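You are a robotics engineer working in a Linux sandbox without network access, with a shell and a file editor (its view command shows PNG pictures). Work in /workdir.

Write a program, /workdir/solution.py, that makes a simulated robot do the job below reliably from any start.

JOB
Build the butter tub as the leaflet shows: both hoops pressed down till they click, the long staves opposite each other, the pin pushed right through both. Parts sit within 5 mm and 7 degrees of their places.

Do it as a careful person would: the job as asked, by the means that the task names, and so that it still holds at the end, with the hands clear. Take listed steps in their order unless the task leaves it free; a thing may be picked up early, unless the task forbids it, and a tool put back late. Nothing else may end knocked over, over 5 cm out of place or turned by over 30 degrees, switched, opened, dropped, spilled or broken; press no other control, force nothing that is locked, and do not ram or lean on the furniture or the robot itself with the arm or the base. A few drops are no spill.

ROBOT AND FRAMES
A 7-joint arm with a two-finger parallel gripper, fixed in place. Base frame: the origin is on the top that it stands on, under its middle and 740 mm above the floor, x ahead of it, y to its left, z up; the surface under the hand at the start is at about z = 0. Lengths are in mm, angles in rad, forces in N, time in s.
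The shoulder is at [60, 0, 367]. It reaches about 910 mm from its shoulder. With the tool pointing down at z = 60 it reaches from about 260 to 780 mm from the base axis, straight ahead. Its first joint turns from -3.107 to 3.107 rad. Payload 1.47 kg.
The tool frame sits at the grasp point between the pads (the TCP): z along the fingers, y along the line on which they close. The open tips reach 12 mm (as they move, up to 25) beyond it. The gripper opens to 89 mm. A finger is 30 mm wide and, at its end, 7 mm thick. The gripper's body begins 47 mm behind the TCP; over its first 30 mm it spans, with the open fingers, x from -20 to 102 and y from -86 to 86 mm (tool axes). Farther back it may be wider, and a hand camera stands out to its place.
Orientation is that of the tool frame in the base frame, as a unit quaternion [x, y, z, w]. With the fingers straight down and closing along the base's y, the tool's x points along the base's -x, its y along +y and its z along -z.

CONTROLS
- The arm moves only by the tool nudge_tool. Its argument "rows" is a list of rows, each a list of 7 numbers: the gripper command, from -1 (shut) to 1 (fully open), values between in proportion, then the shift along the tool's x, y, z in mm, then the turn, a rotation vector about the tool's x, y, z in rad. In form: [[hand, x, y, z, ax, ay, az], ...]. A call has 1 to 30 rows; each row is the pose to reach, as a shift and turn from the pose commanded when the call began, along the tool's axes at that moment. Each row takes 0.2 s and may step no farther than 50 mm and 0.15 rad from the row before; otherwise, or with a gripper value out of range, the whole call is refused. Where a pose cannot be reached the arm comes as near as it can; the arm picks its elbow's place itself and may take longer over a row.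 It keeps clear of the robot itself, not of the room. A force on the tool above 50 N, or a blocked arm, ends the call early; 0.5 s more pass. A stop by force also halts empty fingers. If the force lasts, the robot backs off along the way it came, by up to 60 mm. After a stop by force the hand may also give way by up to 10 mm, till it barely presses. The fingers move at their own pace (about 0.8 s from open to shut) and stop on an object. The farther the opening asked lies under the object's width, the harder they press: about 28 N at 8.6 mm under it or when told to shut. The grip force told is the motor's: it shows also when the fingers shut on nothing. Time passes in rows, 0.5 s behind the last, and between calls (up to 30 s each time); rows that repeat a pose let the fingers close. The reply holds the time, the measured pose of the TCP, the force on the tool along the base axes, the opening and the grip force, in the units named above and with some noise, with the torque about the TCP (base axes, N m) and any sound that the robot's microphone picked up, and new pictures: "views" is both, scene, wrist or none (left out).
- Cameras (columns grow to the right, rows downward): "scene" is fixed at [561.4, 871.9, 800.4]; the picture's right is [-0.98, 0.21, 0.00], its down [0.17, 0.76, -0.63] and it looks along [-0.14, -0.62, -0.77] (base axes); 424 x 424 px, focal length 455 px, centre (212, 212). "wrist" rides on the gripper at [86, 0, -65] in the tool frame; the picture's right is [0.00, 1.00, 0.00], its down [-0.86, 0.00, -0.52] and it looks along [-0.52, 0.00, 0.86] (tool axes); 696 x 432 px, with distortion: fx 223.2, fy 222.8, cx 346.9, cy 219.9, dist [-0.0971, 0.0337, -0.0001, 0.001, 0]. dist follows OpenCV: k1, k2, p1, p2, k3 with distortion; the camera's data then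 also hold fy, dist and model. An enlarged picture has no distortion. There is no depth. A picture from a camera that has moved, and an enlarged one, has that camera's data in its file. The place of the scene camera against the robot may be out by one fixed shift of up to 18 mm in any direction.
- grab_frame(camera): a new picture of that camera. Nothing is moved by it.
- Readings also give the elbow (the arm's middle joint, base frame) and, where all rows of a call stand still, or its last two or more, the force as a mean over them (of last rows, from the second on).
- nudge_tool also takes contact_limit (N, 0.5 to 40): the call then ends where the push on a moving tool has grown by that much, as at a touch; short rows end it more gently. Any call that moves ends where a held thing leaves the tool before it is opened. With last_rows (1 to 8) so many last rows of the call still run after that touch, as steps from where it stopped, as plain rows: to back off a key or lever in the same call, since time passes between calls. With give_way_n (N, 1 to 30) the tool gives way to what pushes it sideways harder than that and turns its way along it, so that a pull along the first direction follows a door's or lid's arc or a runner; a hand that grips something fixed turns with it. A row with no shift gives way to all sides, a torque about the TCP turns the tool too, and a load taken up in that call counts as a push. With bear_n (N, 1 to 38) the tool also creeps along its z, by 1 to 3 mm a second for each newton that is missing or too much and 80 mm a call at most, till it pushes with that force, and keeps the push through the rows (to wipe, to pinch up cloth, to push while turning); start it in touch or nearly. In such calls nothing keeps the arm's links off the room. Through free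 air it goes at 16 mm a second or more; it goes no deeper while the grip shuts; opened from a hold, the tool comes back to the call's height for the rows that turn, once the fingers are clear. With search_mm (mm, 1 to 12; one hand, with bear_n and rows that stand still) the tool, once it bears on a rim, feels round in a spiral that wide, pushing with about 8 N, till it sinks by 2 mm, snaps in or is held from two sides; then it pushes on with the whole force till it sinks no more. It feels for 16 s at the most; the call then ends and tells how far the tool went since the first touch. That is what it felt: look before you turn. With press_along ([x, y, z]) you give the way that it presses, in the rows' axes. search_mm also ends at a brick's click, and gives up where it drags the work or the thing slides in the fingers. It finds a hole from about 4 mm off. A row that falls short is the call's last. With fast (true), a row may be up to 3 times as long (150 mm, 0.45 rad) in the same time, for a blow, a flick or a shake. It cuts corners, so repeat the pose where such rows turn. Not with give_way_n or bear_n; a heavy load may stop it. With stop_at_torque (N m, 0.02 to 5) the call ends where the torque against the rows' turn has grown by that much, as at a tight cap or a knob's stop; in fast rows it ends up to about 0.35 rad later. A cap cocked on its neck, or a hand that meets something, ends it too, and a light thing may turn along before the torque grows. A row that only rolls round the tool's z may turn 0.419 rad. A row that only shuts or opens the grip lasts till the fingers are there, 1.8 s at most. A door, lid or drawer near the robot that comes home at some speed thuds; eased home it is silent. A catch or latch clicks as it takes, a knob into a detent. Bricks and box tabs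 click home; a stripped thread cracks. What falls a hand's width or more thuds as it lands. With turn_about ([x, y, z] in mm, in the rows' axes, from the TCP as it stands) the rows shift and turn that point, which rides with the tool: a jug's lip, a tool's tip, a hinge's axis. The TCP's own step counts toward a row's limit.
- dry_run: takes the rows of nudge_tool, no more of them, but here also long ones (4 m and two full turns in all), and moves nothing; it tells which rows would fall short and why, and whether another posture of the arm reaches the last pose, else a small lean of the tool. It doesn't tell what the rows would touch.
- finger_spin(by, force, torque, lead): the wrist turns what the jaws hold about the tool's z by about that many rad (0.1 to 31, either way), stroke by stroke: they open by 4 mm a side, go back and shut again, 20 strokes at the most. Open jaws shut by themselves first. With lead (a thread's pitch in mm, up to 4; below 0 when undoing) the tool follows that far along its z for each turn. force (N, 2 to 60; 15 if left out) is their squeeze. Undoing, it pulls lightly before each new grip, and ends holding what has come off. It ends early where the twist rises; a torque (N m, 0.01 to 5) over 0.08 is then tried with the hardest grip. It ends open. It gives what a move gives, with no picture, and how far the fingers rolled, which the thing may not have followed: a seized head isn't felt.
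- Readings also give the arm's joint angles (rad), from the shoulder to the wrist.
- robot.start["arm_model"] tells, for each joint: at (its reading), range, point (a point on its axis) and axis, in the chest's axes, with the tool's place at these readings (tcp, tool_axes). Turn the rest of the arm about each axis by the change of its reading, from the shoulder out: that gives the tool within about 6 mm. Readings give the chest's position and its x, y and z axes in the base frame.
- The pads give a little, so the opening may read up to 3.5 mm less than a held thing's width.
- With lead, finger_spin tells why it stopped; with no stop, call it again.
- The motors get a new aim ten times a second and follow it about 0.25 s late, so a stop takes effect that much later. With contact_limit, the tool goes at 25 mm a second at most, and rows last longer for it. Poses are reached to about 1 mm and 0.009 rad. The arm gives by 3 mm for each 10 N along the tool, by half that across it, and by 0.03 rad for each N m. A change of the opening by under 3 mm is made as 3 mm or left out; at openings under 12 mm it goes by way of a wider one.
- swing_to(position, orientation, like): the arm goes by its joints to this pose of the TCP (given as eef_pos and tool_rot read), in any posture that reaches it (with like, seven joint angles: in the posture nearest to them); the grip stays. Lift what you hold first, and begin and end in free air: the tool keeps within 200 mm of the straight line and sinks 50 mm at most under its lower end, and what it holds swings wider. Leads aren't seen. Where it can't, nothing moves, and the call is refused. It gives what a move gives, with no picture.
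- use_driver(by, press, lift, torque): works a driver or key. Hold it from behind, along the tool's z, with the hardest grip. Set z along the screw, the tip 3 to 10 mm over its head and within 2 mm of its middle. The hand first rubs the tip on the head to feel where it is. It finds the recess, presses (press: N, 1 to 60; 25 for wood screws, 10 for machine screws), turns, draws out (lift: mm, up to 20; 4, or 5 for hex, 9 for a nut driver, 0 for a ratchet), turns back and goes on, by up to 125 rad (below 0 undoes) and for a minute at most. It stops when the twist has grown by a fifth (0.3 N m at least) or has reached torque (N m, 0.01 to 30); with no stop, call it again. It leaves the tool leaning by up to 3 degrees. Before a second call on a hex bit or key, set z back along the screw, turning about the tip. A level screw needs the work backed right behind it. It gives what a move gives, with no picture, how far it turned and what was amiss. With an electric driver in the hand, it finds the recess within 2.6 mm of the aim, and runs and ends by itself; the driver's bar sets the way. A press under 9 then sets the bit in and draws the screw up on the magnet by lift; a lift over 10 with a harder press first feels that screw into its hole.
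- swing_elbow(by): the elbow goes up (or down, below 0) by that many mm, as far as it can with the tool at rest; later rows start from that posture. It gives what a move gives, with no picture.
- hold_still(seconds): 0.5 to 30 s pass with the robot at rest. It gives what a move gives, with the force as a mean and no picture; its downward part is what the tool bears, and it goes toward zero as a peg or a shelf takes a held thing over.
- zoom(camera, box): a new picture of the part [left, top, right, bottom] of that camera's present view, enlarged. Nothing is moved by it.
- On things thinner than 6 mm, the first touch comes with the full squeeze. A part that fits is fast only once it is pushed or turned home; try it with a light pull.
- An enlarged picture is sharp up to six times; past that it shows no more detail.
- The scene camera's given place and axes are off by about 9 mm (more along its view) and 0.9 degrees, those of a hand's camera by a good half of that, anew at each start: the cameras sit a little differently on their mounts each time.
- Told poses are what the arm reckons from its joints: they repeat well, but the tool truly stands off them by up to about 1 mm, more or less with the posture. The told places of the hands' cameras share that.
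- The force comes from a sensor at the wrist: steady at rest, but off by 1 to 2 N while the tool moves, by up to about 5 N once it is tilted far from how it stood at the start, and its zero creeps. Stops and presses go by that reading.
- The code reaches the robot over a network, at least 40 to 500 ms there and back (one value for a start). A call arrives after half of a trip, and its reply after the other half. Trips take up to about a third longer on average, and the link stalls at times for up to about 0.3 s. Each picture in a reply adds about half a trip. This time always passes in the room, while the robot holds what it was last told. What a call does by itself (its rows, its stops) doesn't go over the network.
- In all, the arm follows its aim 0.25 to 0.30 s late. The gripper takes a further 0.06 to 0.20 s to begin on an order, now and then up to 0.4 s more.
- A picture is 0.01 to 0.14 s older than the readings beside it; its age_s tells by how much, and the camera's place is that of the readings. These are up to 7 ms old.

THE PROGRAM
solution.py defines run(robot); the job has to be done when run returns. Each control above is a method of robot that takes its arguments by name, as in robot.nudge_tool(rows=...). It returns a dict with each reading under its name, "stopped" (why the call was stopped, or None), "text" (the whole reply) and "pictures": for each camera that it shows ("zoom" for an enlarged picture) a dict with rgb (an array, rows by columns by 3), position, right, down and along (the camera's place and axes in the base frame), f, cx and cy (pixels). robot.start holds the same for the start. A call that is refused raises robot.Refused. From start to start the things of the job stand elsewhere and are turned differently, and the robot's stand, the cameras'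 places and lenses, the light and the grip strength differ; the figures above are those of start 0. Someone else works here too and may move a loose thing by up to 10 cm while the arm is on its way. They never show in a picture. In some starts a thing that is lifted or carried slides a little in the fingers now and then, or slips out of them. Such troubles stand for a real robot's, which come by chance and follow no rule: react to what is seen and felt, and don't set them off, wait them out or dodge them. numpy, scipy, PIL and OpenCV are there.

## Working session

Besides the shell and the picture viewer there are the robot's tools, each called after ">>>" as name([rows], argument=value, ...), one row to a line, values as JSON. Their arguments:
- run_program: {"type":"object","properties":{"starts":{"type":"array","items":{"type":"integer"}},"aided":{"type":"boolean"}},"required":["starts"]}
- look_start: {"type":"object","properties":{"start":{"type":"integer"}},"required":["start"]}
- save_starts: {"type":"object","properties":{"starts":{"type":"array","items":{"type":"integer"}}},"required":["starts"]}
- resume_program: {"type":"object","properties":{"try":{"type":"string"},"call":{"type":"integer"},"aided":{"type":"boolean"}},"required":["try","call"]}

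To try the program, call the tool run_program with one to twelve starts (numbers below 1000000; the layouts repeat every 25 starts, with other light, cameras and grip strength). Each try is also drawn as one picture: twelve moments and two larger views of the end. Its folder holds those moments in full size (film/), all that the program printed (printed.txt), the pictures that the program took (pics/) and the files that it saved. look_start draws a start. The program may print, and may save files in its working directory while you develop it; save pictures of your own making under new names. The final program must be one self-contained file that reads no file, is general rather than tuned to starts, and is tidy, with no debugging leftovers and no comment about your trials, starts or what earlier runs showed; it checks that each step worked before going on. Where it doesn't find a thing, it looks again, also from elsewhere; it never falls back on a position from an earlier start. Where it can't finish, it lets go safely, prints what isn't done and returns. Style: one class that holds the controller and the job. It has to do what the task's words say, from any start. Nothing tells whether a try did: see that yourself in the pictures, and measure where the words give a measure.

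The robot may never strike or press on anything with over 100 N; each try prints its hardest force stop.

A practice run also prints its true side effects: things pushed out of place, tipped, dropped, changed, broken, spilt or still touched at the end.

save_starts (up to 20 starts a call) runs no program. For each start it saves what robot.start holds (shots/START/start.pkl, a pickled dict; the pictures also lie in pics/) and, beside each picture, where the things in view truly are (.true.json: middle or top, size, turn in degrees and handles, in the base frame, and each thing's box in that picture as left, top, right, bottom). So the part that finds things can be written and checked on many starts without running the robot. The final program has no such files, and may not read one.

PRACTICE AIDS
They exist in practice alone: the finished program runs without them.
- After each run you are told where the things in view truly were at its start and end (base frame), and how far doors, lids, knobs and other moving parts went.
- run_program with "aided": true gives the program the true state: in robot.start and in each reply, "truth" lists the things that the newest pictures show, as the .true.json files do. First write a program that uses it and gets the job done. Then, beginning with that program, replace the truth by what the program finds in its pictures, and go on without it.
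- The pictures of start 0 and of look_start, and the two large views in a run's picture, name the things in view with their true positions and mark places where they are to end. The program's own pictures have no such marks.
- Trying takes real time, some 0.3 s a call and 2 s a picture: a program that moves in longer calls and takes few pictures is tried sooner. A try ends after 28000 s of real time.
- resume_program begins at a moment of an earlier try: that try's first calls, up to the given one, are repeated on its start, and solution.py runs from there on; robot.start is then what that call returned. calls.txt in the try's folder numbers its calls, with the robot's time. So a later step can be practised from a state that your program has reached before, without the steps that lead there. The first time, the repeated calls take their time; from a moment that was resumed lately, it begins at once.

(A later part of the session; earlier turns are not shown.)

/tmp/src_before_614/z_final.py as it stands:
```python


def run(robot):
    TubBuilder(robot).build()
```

```bash
cd /workdir; cat dev/final.sh; wc -l solution.py dev/src/*.py; ls runs | tail -5
```

```text
#!/bin/bash
cd /workdir/dev/src; cat a_head.py b_shapes.py c_vision.py d_motion.py e_eyes.py f_job.py z_final.py | grep -v 'self\.note(' > ../../solution.py; python -m py_compile ../../solution.py && python -m pyflakes ../../solution.py; wc -l ../../solution.py; awk 'length>130' ../../solution.py | wc -l
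  1752 solution.py
   131 dev/src/a_head.py
   235 dev/src/b_shapes.py
   289 dev/src/c_vision.py
   266 dev/src/d_motion.py
   291 dev/src/e_eyes.py
    19 dev/src/e_eyes0.py
   566 dev/src/f_job.py
    20 dev/src/y_drop.py
   109 dev/src/z_aid0.py
     3 dev/src/z_all.py
    31 dev/src/z_data.py
    49 dev/src/z_dev.py
     4 dev/src/z_final.py
    14 dev/src/z_in.py
    16 dev/src/z_probe.py
    18 dev/src/z_resume.py
     5 dev/src/z_staves.py
    28 dev/src/z_x.py
  3846 total
079_start636
079_start637
079_start638
079_start639
079_start640
```

```bash
cd /workdir; cat dev/src/f_job.py
```

```text
    # ------------------------------------------------------------ handling

    @contextmanager
    def trying(self, grip):
        """Keeps this pose of the tool in mind as a failed grip, unless all goes well."""
        self.failed_grips.append(grip)
        yield
        self.failed_grips.pop()

    def take(self, thing, grasp, opening, width=None):
        """Grips the thing at a tool pose given in its own frame, looking at it on the way down."""
        def target(back):
            tips = np.array([[x, y * (opening / 2 + 7), 25] for x in (15, -15) for y in (1, -1)])
            leant = within_reach(thing.pose @ grasp)
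            sunk = min(1, apply(thing.pose @ grasp, tips)[:, 2].min()) - apply(leant, tips)[:, 2].min()
            return raised(leant, max(0, sunk)) @ shift(z=-back)
        clear = 33 - thing.outline(inv(grasp))[:, 2].min()
        self.grip(opening)
        for go, back in ((self.travel, clear + 55), (self.move, clear)):
            with self.trying(target(0)):
                go(target(back))
            self.track(thing)
        with self.trying(target(0)):
            self.settle(target(clear))
            self.touch(target(0), step=8)
            if norm(place(self.tool) - place(target(0))) > 3:
                raise Setback(f"the fingers did not get down to the {thing.name}")
            self.grip(0)
            if self.opening < 4 or width and abs(self.opening - width) > 2:
                raise Setback(f"the fingers did not close on the {thing.name}")
        # The pads square the thing up; only its place and pitch between them are its own.
        change = inv(self.tool) @ thing.pose @ grasp
        self.held = shift(change[0, 3], 0, change[2, 3]) @ turn(y=rotation_vector(change)[1]) @ inv(grasp)
        self.holding, self.slid, thing.last_seen = thing, False, None

    def failures(self, pose):
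        """How often a grip has failed at about this pose of the tool."""
        return sum(norm(place(pose) - place(old)) < 14 and pose[:3, 2] @ old[:3, 2] > 0.8 for old in self.failed_grips)

    def roomy(self, options, opening, wariness=0.5, movable=()):
        """The options, made dearer where the first pose leans, takes the hand near other things or has failed before."""
        poses = [poses[0] for _, poses, _ in options]
        extras = [wariness * self.by_leaflet(hand_corners(pose, opening)) + 100 * (lean(pose) ** 2 + self.failures(pose))
                  for pose in poses] + self.crowding(poses, opening, movable)
        return [(cost + extra, *rest) for (cost, *rest), extra in zip(options, extras)]

    def aim(self, goal):
        """The tool pose that puts the held thing at the goal."""
        return goal @ inv(self.held)

    def lift(self, by):
        self.move(raised(self.tool, 26), step=8)
        out = way(bearing(self.holding.pose))
        clear = next(d for d in range(0, 400, 5) if plate_gap(self.holding.outline() * (1, 1, 0) + d * out).min() > 12)
        if clear:
            self.move(shift(*clear * out) @ self.tool, step=15)
        self.move(raised(self.tool, by - 26))
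        self.check_hold()

    def carry(self, tool, height):
        """Takes the held thing over to this pose of the tool, with its underside at the height on the way."""
        self.travel(tool, height + self.tool[2, 3] - self.holding.outline()[:, 2].min())
        self.check_hold()

    def lower(self, goal, force=4.0, beyond=3.0):
        """Sets the held thing down; gives how far above the goal it came to rest."""
        self.touch(self.aim(raised(goal, -beyond)), force)
        return self.holding.pose[2, 3] - goal[2, 3]

    def seat(self, goal, allowance, beyond=3.0):
        """Lowers the held thing into its place. If it seems to stop short, it may only have slid in the fingers."""
        if self.lower(goal, 4, beyond) > allowance:
            self.note('first', self.holding.name, self.holding.pose[2, 3] - goal[2, 3])
            self.check_hold()
            if self.lower(goal, 5, beyond) > allowance:
                self.move(self.aim(raised(goal, 45)), step=10)
                raise Setback(f"the {self.holding.name} caught on the way down")

    def release(self, goal, margin=10.0, rise=70.0):
        thing, self.holding = self.holding, None
        thing.pose = goal
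        self.grip(self.opening + margin)
        self.withdraw(rise)

    def put_down(self, goal):
        """Carries the held thing to a free place, turns it there as the goal asks and lets it go."""
        thing = self.holding
        size = norm(thing.outline(self.held), axis=1).max()
        self.travel(at_height(straightened(self.aim(goal)), size + 30), 185 + self.tool[2, 3] - thing.outline()[:, 2].min())
        self.move(self.aim(raised(goal, 45)))
        self.move(self.aim(raised(goal, 12 if self.see_hold() else 40)))
        self.lower(goal, 2.5, 25)
        self.release(goal, 14)

    def set_aside(self):
        """Puts the held thing on the table, about the way up that it hangs."""
        thing = self.holding
        self.move(raised(self.tool, 12), step=6)
        self.move(raised(straightened(self.tool), 40))
        self.see_hold()
        hanging = max(thing.attitudes, key=lambda attitude: attitude[2, :3] @ thing.pose[2, :3])
        if hanging[2, :3] @ thing.pose[2, :3] < 0.85:
            hanging = turn(z=-heading(self.tool)) @ thing.pose
        spot = self.free_spot(thing)
        goals = [spot @ turn(z=a) @ thing.on_table(hanging) for a in (0, np.pi)]
        self.put_down(min(goals, key=lambda goal: self.strain(self.aim(goal), self.wrist())))

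    def let_go(self):
        """Lowers the held thing where it is, until it meets something, and leaves it there."""
        thing = self.holding
        self.touch(at_height(self.tool, 30), 2.5)
        self.release(thing.pose, 14)
        thing.lose()

    def drag(self, thing, start, pull):
        """Slides a thing over the table under the shut fingertips, which meet it at this pose of the tool."""
        self.grip(0)
        with self.trying(start):
            self.travel(within_reach(start) @ shift(z=-60))
        self.track(thing)
        with self.trying(start):
            self.touch(within_reach(start) @ shift(z=6), 3)
            if norm(place(self.tool) - place(start)) > 12:
                raise Setback(f"the fingertips did not get down to the {thing.name}")
        self.line(shift(*pull) @ self.tool, 6, bear_n=7, press_along=(-self.tool[2, :3]).tolist())
        self.note('drag', pull, self.reply['wrist_force'])
        self.withdraw(60)
        thing.pose = shift(*pull) @ thing.pose

    def drag_clear(self, thing, trouble):
        """Drags a hemmed-in thing into the open, if that is less trouble than a grip; tells whether it did."""
        points, others = thing.outline(), [part for part in self.known() if part is not thing]
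        middle = shift(*points.mean(0))
        trouble += 150 * sum(gap(old, middle) < 80 for old in self.failed_grips)
        if trouble < 150 or points[:, 2].max() > 60 or gap(middle, self.tub) < 70:
            return False
        rims = cKDTree(np.vstack([part.outline() for part in others])[:, :2])

        def hindrance(pull):
            path = points + np.linspace(0.1, 1, 10)[:, None, None] * pull
            rubbed = sum(part.contains(apply(inv(part.pose), path + UP)).sum() for part in others)
            room = min(rims.query(path[-1, :, :2])[0].min(), plate_gap(path[-1]).min() - 30)
            y = apply(inv(self.tub), path[-1])[:, 1]
            outside = max(0, y.max() - 200, -320 - y.min()) + self.by_leaflet(path[-1] + 50 * way(self.back))
            outside += max(0, radius(shift(*pull) @ middle) - 580) / 4
            return rubbed + 4 * max(0, 25 - room) + 2 * outside + norm(pull) / 10
        pulls = sorted((length * way(a) for length in (30, 60, 100, 150) for a in np.arange(24) * np.pi / 12), key=hindrance)
        top = at_height(middle, points[norm(points - place(middle), axis=1) < 35, 2].max())
        starts = [top @ turn(z=roll) @ DOWN @ turn(*tilt) @ shift(z=-24.5) for roll in np.arange(8) * np.pi / 4
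                  for tilt in ((0, 0), (0.35, 0), (-0.35, 0))]
        options = []
        for pull in pulls[:3]:
            ends = [raised(shift(*pull) @ start, 8) for start in starts]
            options += [(hindrance(pull) + crowding + DICE.uniform(0, 10), [start, end], (start, pull))
                        for start, end, crowding in zip(starts, ends, self.crowding(ends, 0))]
        options = self.roomy(options, 0, 3)
        if self.easiest(options)[0] > trouble:
            return False
        self.drag(thing, *self.choose(options))
        self.failed_grips.clear()
        thing.lose()
        self.find(thing)
        return True

    # ------------------------------------------------------------ hoops

    def take_hoop(self, hoop):
        """Lifts the hoop by its wall; gives its goal, turned as suits the arm."""
        options = []
        for a, roll in product(np.radians(np.arange(0, 360, 30)), (QUARTER, -QUARTER)):
            grasp = shift(hoop.wall, 0, hoop.height + (9 if hoop is self.wide else 15)) @ turn(z=roll) @ DOWN
            pose = hoop.pose @ turn(z=heading(self.tub) + a - heading(hoop.pose))
            for b in (0, -0.8, 0.8):
                goal = self.tub @ turn(z=QUARTER + b) @ shift(z=hoop.seat)
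                cost = 10 * abs(wrap(a - 1)) + 5 * abs(b) + 30 * max(0, -(inv(self.tub) @ goal @ grasp)[0, 0])
                options.append((cost, [pose @ grasp, goal @ grasp], (pose, grasp, goal)))
        hoop.pose, grasp, goal = self.choose(self.roomy(options, 36))
        self.take(hoop, grasp, 36, 6.1)
        self.held = inv(grasp)
        self.lift(90)
        return goal

    def clear_ring(self):
        """Takes away the narrow hoop where it has fallen among the staves, and sees how they stand then."""
        self.take_hoop(self.narrow)
        self.set_aside()
        self.narrow.lose()
        self.recover()

    def set_hoop(self, hoop):
        self.find(hoop)
        if norm(place(hoop.pose) - place(self.tub) - hoop.seat * UP) < 5 and hoop.pose[2, 2] > 0.996:
            self.placed.append(hoop)
            return
        goal = self.take_hoop(hoop)
        top = 30 if hoop is self.wide else 154
        self.carry(self.aim(at_height(goal, top + 35)), 200)
        goal = self.sight_tub() @ goal
        self.settle(self.aim(at_height(goal, top + 6)), place(self.held))
        self.heard_click = False
        self.seat(goal, *((3, 1) if hoop is self.wide else (15, -9)))
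        self.release(goal, 8)
        self.inspect(hoop, (2, 2, 1, 0.01, 0.01, 0))
        self.placed.append(hoop)

    def click_wide(self):
        """The pin, laid across the hoop, brings the fingertips' push to both its sides."""
        across = shift(15, 0, self.wide.seat + self.wide.height + 4)
        goal = self.fetch_pin(-15, [self.tub @ turn(z=a) @ across for a in (0.5, -0.5, 1.2)])
        self.carry(self.aim(raised(goal, 35)), 117)
        self.lay_pin(goal)
        self.grip(0)
        middle = self.pin.pose @ shift((inv(self.pin.pose) @ self.tub)[0, 3])
        self.settle(moved_to(straightened(self.tool), place(middle) + 31.5 * UP))
        if not self.press():
            raise Setback("the wide hoop did not click")
        self.pin.pose, self.wide.pose = raised(self.pin.pose, -1.4), at_height(self.wide.pose, 12)
        self.clicked.append(self.wide)

    def click_narrow(self):
        """One finger presses on the near rim, the other on the pin, whose head lies on the far rim."""
        across = shift(0.8, 0, 121.3) @ turn(y=-0.021)
        goal = self.fetch_pin(0, [self.tub @ turn(z=a * QUARTER) @ across for a in (1, 0.5, 1.5, -0.5)])
        self.carry(self.aim(raised(goal, 65)), 178)
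        goal = self.sight_tub() @ goal
        bar = goal @ inv(across)
        self.lay_pin(goal)
        self.note('pin on narrow', (inv(bar) @ self.pin.pose)[:3, 3])
        if not -1.7 < (inv(bar) @ self.pin.pose)[0, 3] < 3.5:
            raise Setback("the pin does not lie well across the hoop")
        options = []
        for side in (1, -1):
            finger = bar @ turn(z=0.366 * side) @ shift(-69.1, 0, 114.4) @ turn(z=-0.106 * side)
            for roll in (QUARTER, -QUARTER):
                pose = finger @ turn(y=-np.radians(7.3)) @ shift(47.9, 0, 12) @ turn(z=roll) @ DOWN
                options.append((0, [pose], (pose, -finger[:3, 1])))
        pose, axis = self.choose(options)
        self.travel(raised(pose, 55), 200)
        self.grip(89)
        self.move(raised(pose, 12))
        self.settle(raised(pose, 4), (0, 0, 12))
        if not self.press(axis):
            raise Setback("the narrow hoop did not click")
        self.narrow.pose = at_height(self.narrow.pose, 93.5)
        self.clicked.append(self.narrow)

    # ------------------------------------------------------------ staves

    def top_grasps(self, stave):
        point = shift(0, 0, 94) if stave.height == 100 else shift(-1.5, 0, 125)
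        return [point @ turn(z=roll) @ DOWN for roll in (QUARTER, -QUARTER)]

    def is_ready(self, stave):
        """Whether the stave stands so that it can be taken by its top."""
        return stave.pose[2, 2] > 0.85 and self.crowding([stave.pose @ grasp for grasp in self.top_grasps(stave)], 27).min() < 20

    def on_tub(self, stave):
        return gap(stave.pose @ shift(z=stave.height / 2), self.tub) < 130

    def fill_ring(self):
        """Sets the next stave. One that has fallen is stood up first, as soon as there is room to take it."""
        seated = self.seated()
        spare = [stave for stave in self.staves if stave not in seated.values()]
        ready = [stave for stave in spare if self.is_ready(stave)]
        seats = [(length, seat) for k, (length, seat) in enumerate(SEATS)
                 if k not in seated and any(stave.height == length for stave in ready)]
        for stave in spare:
            if stave not in ready:
                if self.on_tub(stave) or not seats or min(grasp[0] for grasp in self.side_grasps(stave)) < 45:
                    return self.stand_up(stave)
        # The staves are shared out so that each can go from its slot to its seat in one posture of the arm.
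        # One that cannot is left till last, and goes by way of the table.
        staves = [stave for stave in ready if stave.height == seats[0][0]]
        goals = [self.tub @ seat for length, seat in seats if length == seats[0][0]][:len(staves)]
        efforts = np.array([[self.easiest(self.stave_options(stave, goal))[0] for stave in staves] for goal in goals])
        first = linear_sum_assignment(np.minimum(efforts, 160 - 2 * np.arange(len(goals))[:, None]))[1][0]
        if efforts[0, first] > 160 and staves[first] in self.stocked_stand().members:
            return self.stand_up(staves[first])
        self.set_stave(staves[first], goals[0])

    def side_grasps(self, stave):
        """Ways to take a stave from its side: (cost, grasp, opening, the stave's attitude with that side up)."""
        grasps, seated = [], list(self.seated().values()) if self.on_tub(stave) else []
        for around in np.arange(12) * np.pi / 6:
            lying = stave.on_table(turn(y=-QUARTER) @ turn(z=around))
            if (stave.pose @ inv(lying))[2, 2] > 0 or abs(stave.pose[2, 2]) > 0.7:
                end, side, top = stave.outline(lying).max(0)
                opening, options = 2 * side + 14, []
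                for along in (25, 55, stave.height - 25):
                    for pitch in (0, -0.3, 0.3, -0.7, 0.7, -1.2, 1.2):
                        tips = shift(end - along, 0, max(0, top - 25) + 15 * abs(np.sin(pitch)))
                        for roll in (0, np.pi):
                            grasp = inv(lying) @ tips @ turn(y=pitch) @ shift(z=22) @ turn(z=roll) @ DOWN
                            cost = 60 * abs(np.sin(2 * around)) + 30 * abs(np.sin(around)) + 0.2 * abs(along - 55)
                            pose = stave.pose @ grasp
                            options.append((cost + 400 * norm((within_reach(pose) - pose)[:3, 2]), [pose], grasp))
                grasps += [(cost, grasp, opening, lying) for cost, _, grasp in self.roomy(options, opening, 4, seated)]
        return grasps

    def stand_up(self, stave):
        """Stands a stave on bare table or, where the hand cannot take it for that, lays it there first."""
        self.find(stave)
        grasps = sorted(self.side_grasps(stave), key=lambda grasp: grasp[0])[:60]
        if self.drag_clear(stave, grasps[0][0]):
            return
        spot, options = self.free_spot(stave), []
        for cost, grasp, opening, lying in grasps:
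            for more, goal in ((150, spot @ lying), (0, spot @ stave.on_table(turn(y=QUARTER) @ lying))):
                if lean(goal @ grasp) < 1.3 and (more or abs(lying[2, 0]) > 0.99 and grasp[2, 3] > 50):
                    cramped = self.crowding([raised(goal @ grasp, 1)], opening)[0] + 20 * lean(goal @ grasp)
                    options.append((cost + more + cramped, [stave.pose @ grasp, goal @ grasp], (grasp, opening, goal)))
        grasp, opening, goal = self.choose(options)
        self.note('rescue', np.degrees([lean(stave.pose @ grasp), lean(goal @ grasp)]), place(grasp), opening, 'upright', goal[2, 2])
        for other in self.seated().values():
            if self.on_tub(stave) and strikes([other], [stave.pose @ grasp], opening)[0]:
                return self.unseat(other)
        self.take(stave, grasp, opening)
        self.lift(60)
        if lean(self.aim(goal)) < 1.4:
            self.put_down(goal)
        else:
            self.set_aside()
        stave.lose()
        self.find(stave)

    def unseat(self, stave):
        """Takes a stave out of the ring again and stands it on the table."""
        self.note('unseat', (inv(self.tub) @ stave.pose)[:2, 3])
        self.take_stave(stave, self.free_spot(stave))
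        self.set_aside()
        stave.lose()
        self.find(stave)

    def stave_options(self, stave, goal):
        return [(100 * self.failures(stave.pose @ grasp), [stave.pose @ grasp, goal @ grasp], grasp)
                for grasp in self.top_grasps(stave)]

    def take_stave(self, stave, goal):
        grasp = self.choose(self.stave_options(stave, goal))
        by_plate = plate_gap(stave.outline()).min() < 35
        self.take(stave, grasp, 20 if by_plate else 27, 13.0 if stave.height == 100 else 10.0)
        self.lift(135)

    def set_stave(self, stave, goal):
        self.take_stave(stave, goal)
        self.carry(self.aim(goal @ shift(12, 0, 165)), 185)
        if self.touch(self.aim(goal @ shift(12, 0, 36)), step=10):
            raise Setback("the stave met something on the way down")
        goal = self.sight_tub() @ goal
        self.check_hold()
        self.settle(self.aim(goal @ shift(5, 0, 32)), place(self.held))
        self.settle(self.aim(goal @ shift(-0.5, 0, 29)), place(self.held))
        proud = self.lower(goal, 5, 4)
        if proud > 1.5:
            self.note('first', proud, self.reply['wrist_force'])
            self.check_hold()
            proud = self.lower(goal, 10, 5)
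        self.note('stave proud', proud, self.reply['wrist_force'])
        if proud > 12:
            raise Setback("the stave caught on the way down")
        self.release(goal, 11, 215 - self.tool[2, 3])
        self.inspect(stave)
        if stave not in self.seated().values():
            raise Setback("the stave does not stand well in its place")

    # ------------------------------------------------------------ lid

    def draw_lid_nearer(self):
        """Slides a distant lid in under the fingertips, which rest on its top beside the cleats."""
        start = min((self.lid.pose @ shift(x, 0, 42) for x in (36, -36)), key=radius) @ turn(z=QUARTER) @ DOWN
        if abs(wrap(heading(start) - bearing(start))) > QUARTER:
            start = start @ turn(z=np.pi)
        self.choose([(0, [start], None)])
        self.drag(self.lid, start, way(bearing(start)) * (680 - radius(self.lid.pose)))
        self.find(self.lid)

    def set_lid(self):
        self.find(self.lid)
        if radius(self.lid.pose) > 705:
            self.draw_lid_nearer()
        options = []
        for along, roll, half_turn in product((0, 24, -24), (QUARTER, -QUARTER), (0, np.pi)):
            grasp = shift(0, along, 42) @ turn(z=roll) @ DOWN
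            goal = self.tub @ shift(z=110) @ turn(z=half_turn)
            options.append((abs(along) / 3, [self.lid.pose @ grasp, goal @ grasp], (grasp, goal)))
        grasp, goal = self.choose(self.roomy(options, 36))
        self.take(self.lid, grasp, 36, 13.9)
        self.lift(70)
        self.carry(self.aim(raised(goal, 75)), 194)
        goal = self.sight_tub() @ goal
        self.settle(self.aim(raised(goal, 48)), place(self.held))
        self.seat(goal, 3.5)
        self.release(goal, 16)
        self.inspect(self.lid)
        self.placed.append(self.lid)

    # ------------------------------------------------------------ pin

    def pin_options(self, alongs, goals, reaches=(0,)):
        """Ways to take the pin at one of these places along it, as deep as there is room, and bring it to a goal."""
        options = []
        for along in alongs:
            lowest = min((pose @ shift(along))[2, 3] for pose in (self.pin.pose, *goals))
            point = shift(along, 0, max(8 if along > 70 else 12, 26 - lowest))
            for k, roll in enumerate((0,) if along > 70 else (0, np.pi)):
                grasp = point @ turn(z=roll) @ DOWN
                options += [(8 * rank + 3 * k + 0.3 * abs(along - alongs[0]),
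                             [self.pin.pose @ grasp] + [goal @ shift(out) @ grasp for out in reaches], (grasp, goal))
                            for rank, goal in enumerate(goals)]
        return self.roomy(options, 26)

    def take_pin(self, options):
        grasp, goal = self.choose(options)
        self.take(self.pin, grasp, *((32, 16.3) if grasp[0, 3] > 70 else (22, 7.1)))
        self.lift(50 if self.pin.pose[2, 0] ** 2 < 0.05 else 130)
        return goal

    def park_pin(self):
        """Lays the pin on its rest or, where it is hard to bring from there to the tub, on the table."""
        self.find(self.pin)
        rest_is_handy = min(radius(self.tub), radius(self.rest.pose)) > 290 or radius(self.rest.pose) < 525
        rest_is_handy &= all(gap(old, self.rest.pose) > 110 for old in self.failed_grips)
        if rest_is_handy:
            ends = sorted((self.rest.pose @ turn(z=a) for a in (0, np.pi)), key=lambda end: -end[:3, 0] @ self.tub[:3, 0])
            goals = [end @ PIN_ON_REST for end in ends]
        else:
            goals = [self.free_spot(self.pin) @ PIN_ON_TABLE]
        alongs = 0, 25, -25, 80, -78
        self.drag_clear(self.pin, min(option[0] for option in self.pin_options(alongs, goals)))
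        goal = self.take_pin(self.pin_options(alongs, goals))
        self.carry(self.aim(raised(goal, 50)), 178 if self.seated() else 117)
        if rest_is_handy:
            on_rest = inv(self.rest.pose) @ goal
            self.track(self.rest)
            goal = self.rest.pose @ on_rest
        self.lay_pin(goal)

    def lay_pin(self, goal):
        self.settle(self.aim(raised(goal, 15)))
        self.lower(goal, 2, 8)
        self.release(goal, 12, 60)
        self.inspect(self.pin, (3, 3, 0, 0, 0, 0.03))

    def fetch_pin(self, along, *plan):
        """Takes the pin for the plan, by way of a better place if it fell or no one posture suits both ends."""
        self.find(self.pin)
        if self.pin.last_seen is not None or self.easiest(self.pin_options([along], *plan))[0] > 90:
            self.park_pin()
            self.find(self.pin)
        return self.take_pin(self.pin_options([along], *plan))

    def pin_line(self):
        """Where the pin belongs, from the holes of the long staves as they stand."""
        ears = sorted((stave for stave in self.staves if stave.height == 138), key=lambda ear: (inv(self.tub) @ ear.pose)[0, 3])
        if gap(self.tool, self.tub) > 90:
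            self.look_over(self.tub, 240)
        view, holes = self.look(assembly(self.lid, *ears)), []
        for ear in ears:
            pose, share = locate([view], ear, ear.pose, (1, 2, 0, 0.005, 0.005, 0.02))
            self.note('ear', ear, pose, share)
            holes.append(at_height(pose if share > 0.4 else ear.pose, 16) @ shift(z=HOLE_HEIGHT))
        left, right = map(place, holes)
        return shift(*(left + right) / 2) @ turn(z=np.arctan2(*(right - left)[1::-1])) @ shift(0.5)

    def set_pin(self):
        goal = self.fetch_pin(82, [self.pin_line()], (0, 175))
        self.carry(self.aim(goal @ shift(178)), 182)
        if self.slid:
            raise Setback("the pin has slid too far to be aimed")
        tip = apply(self.held, np.array([-94.5, 0, 0]))
        self.settle(self.aim(goal @ shift(166)), tip)
        for out in (135, 50, 0):
            if self.touch(self.aim(goal @ shift(out)), 4):
                break
        short = (inv(goal) @ self.pin.pose)[0, 3]
        self.note('pin short', short, self.reply['wrist_force'])
        if short > 4:
            self.move(self.aim(goal @ shift(178)), step=10)
            raise Setback("the pin caught on the way in")
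        self.release(goal, 14)
        self.inspect(self.pin)
        self.placed.append(self.pin)

    # ------------------------------------------------------------ the job

    def empty_hand(self):
        for attempt in (self.set_aside, self.set_aside, self.let_go):
            if self.holding:
                with suppress(*self.mishaps):
                    attempt()

    def recover(self):
        """Empties the hand, gets clear and sees how things stand now."""
        if self.holding:
            self.empty_hand()
        else:
            self.grip(max(self.opening + 12 * (self.hand < -0.99), 20))
            self.withdraw(50)
        self.get_clear()
        self.grip(89)
        if self.wrist():
            self.set_wrist(0)
        if not self.surveyed:
            return
        stocked = self.stocked_stand()
        if len(stocked.members) > 1 and not self.review(stocked):
            self.find_stand(stocked.pose)
        if self.seated() and self.narrow not in self.placed:
            self.review(assembly(self.bottom, *self.seated().values()))
        settled = [*self.seated().values(), *self.stocked_stand().members]
        for thing in sorted(self.parts, key=lambda part: -part.high[2]):
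            if thing.pose is None or thing in self.staves and thing not in settled and self.narrow not in self.placed:
                self.find(thing)
        for thing in [thing for thing in self.placed if thing not in self.clicked]:
            was = thing.pose
            self.placed.remove(thing)
            self.find(thing)
            if norm(place(thing.pose) - place(was)) < 5 and thing.pose[2, 2] > 0.996:
                self.placed.append(thing)

    def steps_left(self):
        """What is still to be done, in the leaflet's order."""
        pin_in_way, hoop_in_way = (thing.pose is not None and norm((thing.outline() - place(self.tub))[:, :2], axis=1).min() < 100
                                   for thing in (self.pin, self.narrow))
        ring_open = len(self.seated()) < 8 and self.narrow not in self.placed
        steps = [("find the parts", not self.surveyed, self.survey),
                 ("set the wide hoop", self.wide not in self.placed, lambda: self.set_hoop(self.wide)),
                 ("press the wide hoop home", self.wide not in self.clicked, self.click_wide),
                 ("take the pin off the wide hoop", pin_in_way and self.narrow not in self.placed, self.park_pin),
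                 ("take the narrow hoop off the staves", ring_open and hoop_in_way, self.clear_ring),
                 ("set the staves", ring_open, self.fill_ring),
                 ("set the narrow hoop", self.narrow not in self.placed, lambda: self.set_hoop(self.narrow)),
                 ("press the narrow hoop home", self.narrow not in self.clicked, self.click_narrow),
                 ("take the pin off the narrow hoop", pin_in_way and self.lid not in self.placed, self.park_pin),
                 ("set the lid", self.lid not in self.placed, self.set_lid),
                 ("push the pin through", self.pin not in self.placed, self.set_pin)]
        return [(words, step) for words, open_, step in steps if open_]

    def work(self):
        """Takes the steps one by one; after a setback, it goes on from how things then stand."""
        setbacks = 0
        for _ in range(55):
            if not self.steps_left():
                return
            try:
                if setbacks:
                    self.recover()
                self.steps_left()[0][1]()
                setbacks = 0
            except self.mishaps as mishap:
                print(f"Setback: {mishap}")
                setbacks += 1
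                if setbacks > 7:
                    break
        raise DeadEnd("too many tries went wrong")

    def build(self):
        try:
            self.work()
        except DeadEnd as reason:
            print(f"Giving up: {reason}")
        self.empty_hand()
        with suppress(*self.mishaps):
            self.rise(300)
        left = [words for words, _ in self.steps_left()]
        print(f"Not done: {', '.join(left)}." if left else "The tub is built.")
```

```bash
cd /workdir; cat dev/src/a_head.py dev/src/d_motion.py
```

```text
"""Builds the butter tub: wide hoop, staves, narrow hoop, lid and pin, in the leaflet's order.

Lengths are in mm and angles in rad. A pose is a 4 x 4 matrix in the base frame. The tub's own
frame has its origin on the table under the bottom, x to the right (along the pin) and y to the back.
"""
from contextlib import contextmanager, suppress
from copy import copy
from itertools import product

import cv2
import numpy as np
from scipy.optimize import least_squares, linear_sum_assignment
from scipy.spatial import cKDTree
from scipy.spatial.transform import Rotation
from numpy.linalg import inv, norm

UP = np.array([0.0, 0.0, 1.0])
SHOULDER = np.array([60.0, 0.0, 367.0])
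DOWN = np.diag([1.0, -1.0, -1.0, 1.0])
QUARTER = np.pi / 2
DICE = np.random.default_rng(0)


class Setback(Exception):
    """A step did not come out as it should; it may be tried again."""


class DeadEnd(Exception):
    """The job cannot be finished."""


# ---------------------------------------------------------------- poses

def shift(x=0.0, y=0.0, z=0.0):
    pose = np.eye(4)
    pose[:3, 3] = x, y, z
    return pose


def turn(x=0.0, y=0.0, z=0.0):
    pose = np.eye(4)
    pose[:3, :3] = Rotation.from_rotvec([x, y, z]).as_matrix()
    return pose


def rotation_vector(pose):
    return Rotation.from_matrix(pose[:3, :3]).as_rotvec()


def place(pose):
    return pose[:3, 3]


def apply(pose, points):
    return points @ pose[:3, :3].T + place(pose)


def raised(pose, by):
    return shift(z=by) @ pose


def moved_to(pose, point):
    return shift(*(point - place(pose))) @ pose


def at_height(pose, z):
    return raised(pose, z - pose[2, 3])


def wrap(angle):
    return (angle + np.pi) % (2 * np.pi) - np.pi


def way(angle):
    return np.array([np.cos(angle), np.sin(angle), 0.0])


def heading(pose):
    return np.arctan2(pose[1, 0], pose[0, 0])


def level(pose):
    return shift(*place(pose)) @ turn(z=heading(pose))


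def lean(tool):
    return np.arccos(np.clip(-tool[2, 2], -1, 1))


def straightened(tool):
    """The tool pose turned, by the shortest way, to point down."""
    axis = np.cross(UP, tool[:3, 2])
    return moved_to(turn(*axis * lean(tool) / (norm(axis) + 1e-9)) @ tool, place(tool))


def bearing(pose):
    return np.arctan2(pose[1, 3] - SHOULDER[1], pose[0, 3] - SHOULDER[0])


def radius(pose):
    return norm((place(pose) - SHOULDER)[:2])


def gap(a, b):
    return norm((place(a) - place(b))[:2])


def polar(angle, r, z, roll=0.0):
    """The tool pointing down, r out from the shoulder's axis, its x turned by roll from outward."""
    return shift(*SHOULDER[:2], z) @ turn(z=angle) @ shift(r) @ turn(z=roll) @ DOWN


def least_radius(off):
    """How far out the tool must stay, turned this far from outward, for its camera to clear the shoulder."""
    return np.sqrt(180 ** 2 - (100 * np.sin(off)) ** 2) - 100 * np.cos(off)


def within_reach(pose):
    """The tool pose, leant outward as far as a distant place asks."""
    sideways = np.cross(way(bearing(pose)), UP)
    for angle in np.arange(0, 0.6, 0.02):
        leant = moved_to(turn(*sideways * angle) @ pose, place(pose))
        if norm(place(pose) - 247 * leant[:3, 2] - 76 * np.cross(sideways, leant[:3, 2]) - SHOULDER) < 638:
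            break
    return leant


def plate_gap(points):
    """How far points keep off the robot's plate, which overhangs the table."""
    return np.max([points[:, 0] - 131, abs(points[:, 1] - 40) - 178, points[:, 2] - 100], axis=0)


class TubBuilder:
    def __init__(self, robot):
        self.robot = robot
        self.mishaps = Setback, robot.Refused
        self.hand = 1.0
        self.heard_click = False
        self.holding = None
        self.held = None
        self.tub = None
        self.surveyed = False
        self.read(robot.start)
        self.back = bearing(self.tool)
        self.frame, self.bottom, self.stand = make_frame(), make_bottom(), make_stand()
        self.wide = make_hoop("wide hoop", 68.5, 72.2, 28, wall=69.6, seat=13.4)
        self.narrow = make_hoop("narrow hoop", 65.0, 68.4, 19, wall=66.2, seat=95.0)
        self.staves = [make_stave(138 if k in (0, 3) else 100) for k in range(8)]
        self.lid, self.pin, self.rest = make_lid(), make_pin(), make_rest()
        self.parts = [self.frame, self.bottom, self.stand, self.wide, self.narrow, self.lid, self.pin, *self.staves, self.rest]
        self.plate = make_plate()
        self.placed, self.clicked, self.overviews = [], [], []
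        self.failed_grips, self.failed_reaches = [], []
        self.start_camera(robot.start["pictures"]["wrist"])

    # ------------------------------------------------------------ moving

    def read(self, reply):
        self.reply = reply
        self.tool = shift(*reply["eef_pos"])
        self.tool[:3, :3] = Rotation.from_quat(reply["tool_rot"]).as_matrix()
        self.joints = np.array(reply["joint angles"])
        self.opening = reply["opening"]
        self.heard_click |= any(line.startswith("heard") and "snap" in line for line in reply["text"].splitlines())
        if self.holding:
            self.holding.pose = self.tool @ self.held

    def send(self, poses, **options):
        """Goes through the poses; tells whether nothing stopped the arm."""
        for first in range(0, len(poses), 24):
            batch = poses[first:first + 24]
            steps = [inv(self.tool) @ pose for pose in batch]
            rows = [[self.hand, *map(float, place(step)), *map(float, rotation_vector(step))] for step in steps]
            self.read(self.robot.nudge_tool(rows=rows, **options))
            if self.holding and (self.opening < 2.5 or "left the tool" in self.reply["text"]):
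                lost, self.holding = self.holding, None
                lost.lose()
                raise Setback(f"the {lost.name} slipped out")
            if "out of reach" in self.reply["text"] and norm(place(self.tool) - place(batch[-1])) > 5:
                self.failed_reaches.append((self.wrist(), poses[-1]))
                return False
            if self.reply["stopped"]:
                return False
        return True

    def line(self, goal, step=36.0, **options):
        change = inv(self.tool) @ goal
        travel, spin = place(change), rotation_vector(change)
        count = int(max(1, np.ceil(norm(travel) / step), np.ceil(norm(spin) / 0.12)))
        shares = np.arange(1, count + 1) / count
        return self.send([self.tool @ shift(*travel * s) @ turn(*spin * s) for s in shares], **options)

    def move(self, goal, step=36.0):
        for step in (step, 8):
            self.line(within_reach(goal), step)
            if norm(place(self.tool) - place(goal)) < 6:
                return
            if self.reply["stopped"] and "out of reach" not in self.reply["text"]:
                break
        raise Setback("the arm did not get where it should")

    def settle(self, goal, point=(0, 0, 0)):
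        """Moves gently until the given point of the tool's frame is closely in place."""
        point = np.array(point, float)
        for _ in range(4):
            if self.touch(within_reach(goal), 12, 10) and "out of reach" not in self.reply["text"]:
                raise Setback("the hand met something near its goal")
            if norm(place(self.tool) - place(goal)) > 6:
                self.move(goal, 8)
            if norm(apply(self.tool, point) - apply(goal, point)) < 0.6:
                break

    def touch(self, goal, force=4.0, step=5.0):
        """Goes gently toward the goal; tells whether it met something."""
        return not self.line(goal, step, contact_limit=force)

    def grip(self, width):
        self.hand = float(np.clip(width / 44.4 - 1, -1, 1))
        self.read(self.robot.nudge_tool(rows=[[self.hand, 0, 0, 0, 0, 0, 0]] * 2))

    def across(self, goal, height=0.0):
        """Goes round the robot's base to the goal, short of the leaflet, rolling the way that the last joint allows."""
        start = self.tool
        a0, a1 = (wrap(bearing(pose) - self.back) for pose in (start, goal))
        roll = self.joints[6] + a1 - a0
        spin = roll - wrap(roll - heading(goal) + heading(start))
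        tilt = rotation_vector(inv(start) @ turn(z=-spin) @ goal)
        t = np.linspace(0, 1, 400)
        a, r = a0 + t * (a1 - a0), 1 / ((1 - t) / radius(start) + t / radius(goal))
        r = np.minimum(r, max(290, r[0] * np.cos(a0), r[-1] * np.cos(a1)) / np.maximum(np.cos(a), 0.01))
        least = least_radius(bearing(start) - heading(start) + t * (a1 - a0 - spin))
        least = least if self.wrist() else np.maximum(least, 285)
        r = np.maximum(r, least - max(0, least[0] - r[0], least[-1] - r[-1]))
        path = np.c_[SHOULDER[0] + r * np.cos(self.back + a), r * np.sin(self.back + a), (1 - t) * start[2, 3] + t * goal[2, 3]]
        path[:, 2] = [np.clip(at[2, 3], min(height, self.ceiling(at)), self.headroom(at)) for at in (shift(*p) for p in path)]
        rows = np.maximum(norm(np.diff(path, axis=0), axis=1) / 38, max(abs(spin) + norm(tilt), 0.01) / 0.12 / len(t))
        run = np.r_[0, np.cumsum(rows)]
        stops = np.searchsorted(run, np.linspace(0, run[-1], int(np.ceil(run[-1])) + 1)[1:] - 1e-9)
        poses = [moved_to(turn(z=t[k] * spin) @ start @ turn(*tilt * t[k]), path[k]) for k in stops]
        if not self.send([within_reach(pose) for pose in poses]) and "out of reach" not in self.reply["text"]:
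            raise Setback("the arm met something on its way")
        if norm(place(self.tool) - place(goal)) > 6:
            self.move(goal, 8)

    def headroom(self, pose):
        """How high the tool may go there for the branches that hang over the table's left end."""
        return 450 if self.tub is None else np.interp((inv(self.tub) @ pose)[0, 3], [-480, -410, -340], [170, 340, 450])

    def ceiling(self, pose):
        """How high the tool may go there, the arm's own limits taken in."""
        own = np.interp(radius(pose), *(([500, 545], [340, 240]) if self.wrist() else ([215, 280], [150, 340])))
        return min(own, self.headroom(pose))

    def before_leaflet(self, pose):
        """The pose drawn straight to the front, as far as the robot's body allows, out of the leaflet's way."""
        if self.tub is None or pose[2, 3] > 300:
            return pose
        ahead, aside = (inv(shift(*SHOULDER) @ turn(z=self.back)) @ pose)[:2, 3]
        excess = min((inv(self.tub) @ pose)[1, 3] - 50, ahead - np.sqrt(max(0, 290 ** 2 - aside ** 2)))
        return shift(*-way(self.back) * max(0, excess)) @ pose

    def travel(self, goal, height=260.0):
        """Rises to the height, crosses over in front of the leaflet and comes down at the goal."""
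        far = gap(self.tool, goal) > 40
        height = height if far else max(goal[2, 3], self.tool[2, 3])
        if min(height, self.ceiling(self.tool)) > self.tool[2, 3] + 3:
            self.move(at_height(self.tool, min(height, self.ceiling(self.tool))))
        above = at_height(goal, max(min(height, self.ceiling(goal)), goal[2, 3]))
        for end in (self.tool, above):
            if far and gap(self.before_leaflet(end), end) > 15:
                self.across(self.before_leaflet(end), height)
        self.across(above, height)
        if self.tool[2, 3] > goal[2, 3] + 2:
            self.move(goal)

    def rise(self, height):
        """Goes straight up. If the last joint is at its end, it is unwound on the way."""
        unwind = turn(z=-np.sign(self.joints[6]) * (abs(self.joints[6]) > 2.95))
        self.line(within_reach(at_height(self.tool, max(self.tool[2, 3], min(height, self.ceiling(self.tool)))) @ unwind))

    def withdraw(self, by):
        """Backs off along the fingers, and brings a tool that leans far upright."""
        self.line(within_reach(self.tool @ shift(z=-by)))
        if lean(self.tool) > 0.4:
            self.line(within_reach(at_height(straightened(self.tool), min(self.tool[2, 3] + 90, 340))))

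    def get_clear(self):
        """Brings the hand up, away from the robot's body and upright, by turns, each as far as the arm goes."""
        for _ in range(3):
            self.rise(220)
            if radius(self.tool) < 270 and self.tool[2, 3] > 140:
                self.line(shift(*way(bearing(self.tool)) * (290 - radius(self.tool))) @ self.tool)
            if lean(self.tool) > 0.4:
                self.line(within_reach(straightened(self.tool)))
            elif radius(self.tool) > 265 and self.tool[2, 3] > min(215, self.ceiling(self.tool) - 5):
                break

    def wrist(self):
        """0 with the wrist as usual; 1 or -1 with it flipped, which suits work near the base, and the
        elbow out to the right or to the left."""
        return int(np.sign(self.joints[4])) if abs(self.joints[4]) > QUARTER else 0

    def strain(self, pose, wrist):
        """How near a pose comes to the arm's limits, to the robot's own body and, with the elbow, to the branches."""
        r, z, off = radius(pose @ shift(z=-247)), pose[2, 3], bearing(pose) - heading(pose)
        if wrist:
            first_joint = bearing(pose) - wrist * np.interp(r, [200, 480], [2.1, 1.1])
            elbow = apply(inv(self.tub), SHOULDER + 270 * way(first_joint))
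            reach = max(0, np.interp(z, [30, 100], [215, 140]) - r, 3 * (r - 520)) + 100 * max(0, abs(first_joint) - 2.7)
            reach += 4 + 0.5 * abs(first_joint) + (wrist > 0) * 3 * max(0, 220 - r) + 5 * max(0, -450 - elbow[0])
            reach += 400 * (lean(pose) > 0.9) + 600 * max(0, first_joint - 2.9)
        else:
            elbow_near_pole = -1.5 < bearing(pose) < 0
            reach = max(0, 2 * ((290 if z < 100 or elbow_near_pole else 250) - r), r - 705, 6 * (r - 790))
        roll = max(0, abs(wrap(off + (np.pi + 0.75) * wrist)) - (2.2 if wrist else 2.4))
        hand = apply(pose, np.array([[100.0, 0, -46], [-50, 0, -60], [0, 45, -30], [0, -45, -30]]))
        reach += 30 * sum(tried == wrist and gap(pose, old) < 50 for tried, old in self.failed_reaches)
        return (reach + 40 * roll + 600 * max(0, roll - 0.5) + 2 * max(0, least_radius(off) - r)
                + np.interp(plate_gap(hand).min(), [-20, 26, 32], [190, 40, 0]))

    def known(self):
        return [part for part in self.parts if part.pose is not None]

    def crowding(self, poses, opening, movable=()):
        """For each tool pose, how much the hand would be in the table or in things, of which the movable count less."""
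        poses, things = np.array(poses), [part for part in (self.plate, *self.known()) if part not in movable]
        points = hand_points(opening) @ poses[:, :3, :3].swapaxes(1, 2) + poses[:, None, :3, 3]
        buried = np.any([points[..., 2] < 0, *(part.contains(apply(inv(part.pose), points)) for part in things)], axis=0)
        in_the_way = sum(strikes([part], poses, opening) > 0 for part in movable)
        return 6.0 * buried.sum(1) + 100 * np.minimum(strikes(things, poses, opening), 3) + 70 * in_the_way

    def by_leaflet(self, points):
        """How far the points reach into the room behind the tub where the leaflet may stand."""
        x, y, z = apply(inv(self.tub), points).T
        return max(0, np.min([y - 130 - 0.36 * z, 240 - x, x + 400, 3 * (290 - z)], axis=0).max())

    def easiest(self, options):
        """Of (cost, tool poses, plan) options, the one that is easiest on the arm: (effort, wrist, plan)."""
        now = self.wrist()
        return min(((cost + sum(self.strain(pose, wrist) for pose in poses) + 12 * abs(wrist - now), wrist, plan)
                    for cost, poses, plan in options for wrist in (0, 1, -1)), key=lambda choice: choice[0])

    def choose(self, options):
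        """Gives the easiest plan and, the hand being empty, sets the wrist for it."""
        effort, wrist, plan = self.easiest(options)
        self.note('choose', effort, wrist)
        if wrist * self.wrist() < 0:
            self.set_wrist(0)
        if wrist != self.wrist() or not wrist and (abs(self.joints[4]) > 0.8 or abs(self.joints[2]) > 1.6):
            self.set_wrist(wrist)
        return plan

    def set_wrist(self, wrist):
        """Swings the arm into the posture, high over the table's back with the tool leant outward."""
        angle = self.back if self.tub is None else self.back - max(0, -200 - apply(inv(self.tub), SHOULDER)[0]) / 350
        angle = float(wrap(angle))
        upright = polar(angle, 500, 420, -QUARTER)
        pose = upright @ turn(x=0.7)
        try:
            self.travel(pose, 270)
        except self.mishaps:
            if self.tool[2, 3] < 215 or "out of reach" not in self.reply["text"]:
                raise
        like = [angle, -0.33, 0, 2.45, 0, 0.3, 1.57]
        if wrist:
            like = [angle - 1.5 * wrist, 0.22, 1.75 * wrist, 1.88, 2.6 * wrist, -0.63, 0.5 * wrist - 1.57]
        orientation = Rotation.from_matrix(pose[:3, :3]).as_quat().tolist()
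        try:
            self.read(self.robot.swing_to(position=place(pose).tolist(), orientation=orientation, like=like))
        except self.robot.Refused:
            self.note('swing refused', self.joints)
            if wrist != self.wrist():
                raise
        self.move(polar(angle, 380, 340, -QUARTER))

    def load(self):
        self.read(self.robot.hold_still(seconds=0.5))
        return np.r_[self.reply["wrist_force"], self.reply["moment"]]

    def press(self, roll_axis=np.zeros(3)):
        """Presses down ever harder, giving way sideways and about the axis; tells whether it clicked."""
        idle, load, start = self.load(), np.zeros(6), self.tool
        slant = UP + 0.3 * way(bearing(self.tool))
        sunk = 0.0
        while not self.heard_click and load[2] < 37 and sunk < 26:
            sink = 1.5 if load[2] < 3 else 1.8
            sunk += sink
            drift = 0.3 * load[:3] * (1, 1, 0) - sink * (slant if load[2] > 1.5 else UP)
            roll = 0.03 * roll_axis * (load[3:] @ roll_axis - 0.006 * load[2])
            if not self.line(moved_to(turn(*roll) @ self.tool, place(self.tool) + drift)):
                break
            load = self.load() - idle
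            self.note('press', self.tool[2, 3], load.round(2))
        self.line(shift(*(slant * max(load[2], 0) / 2.6 + 3 * UP)) @ self.tool, step=5)
        self.move(raised(start, 45))
        return self.heard_click
```

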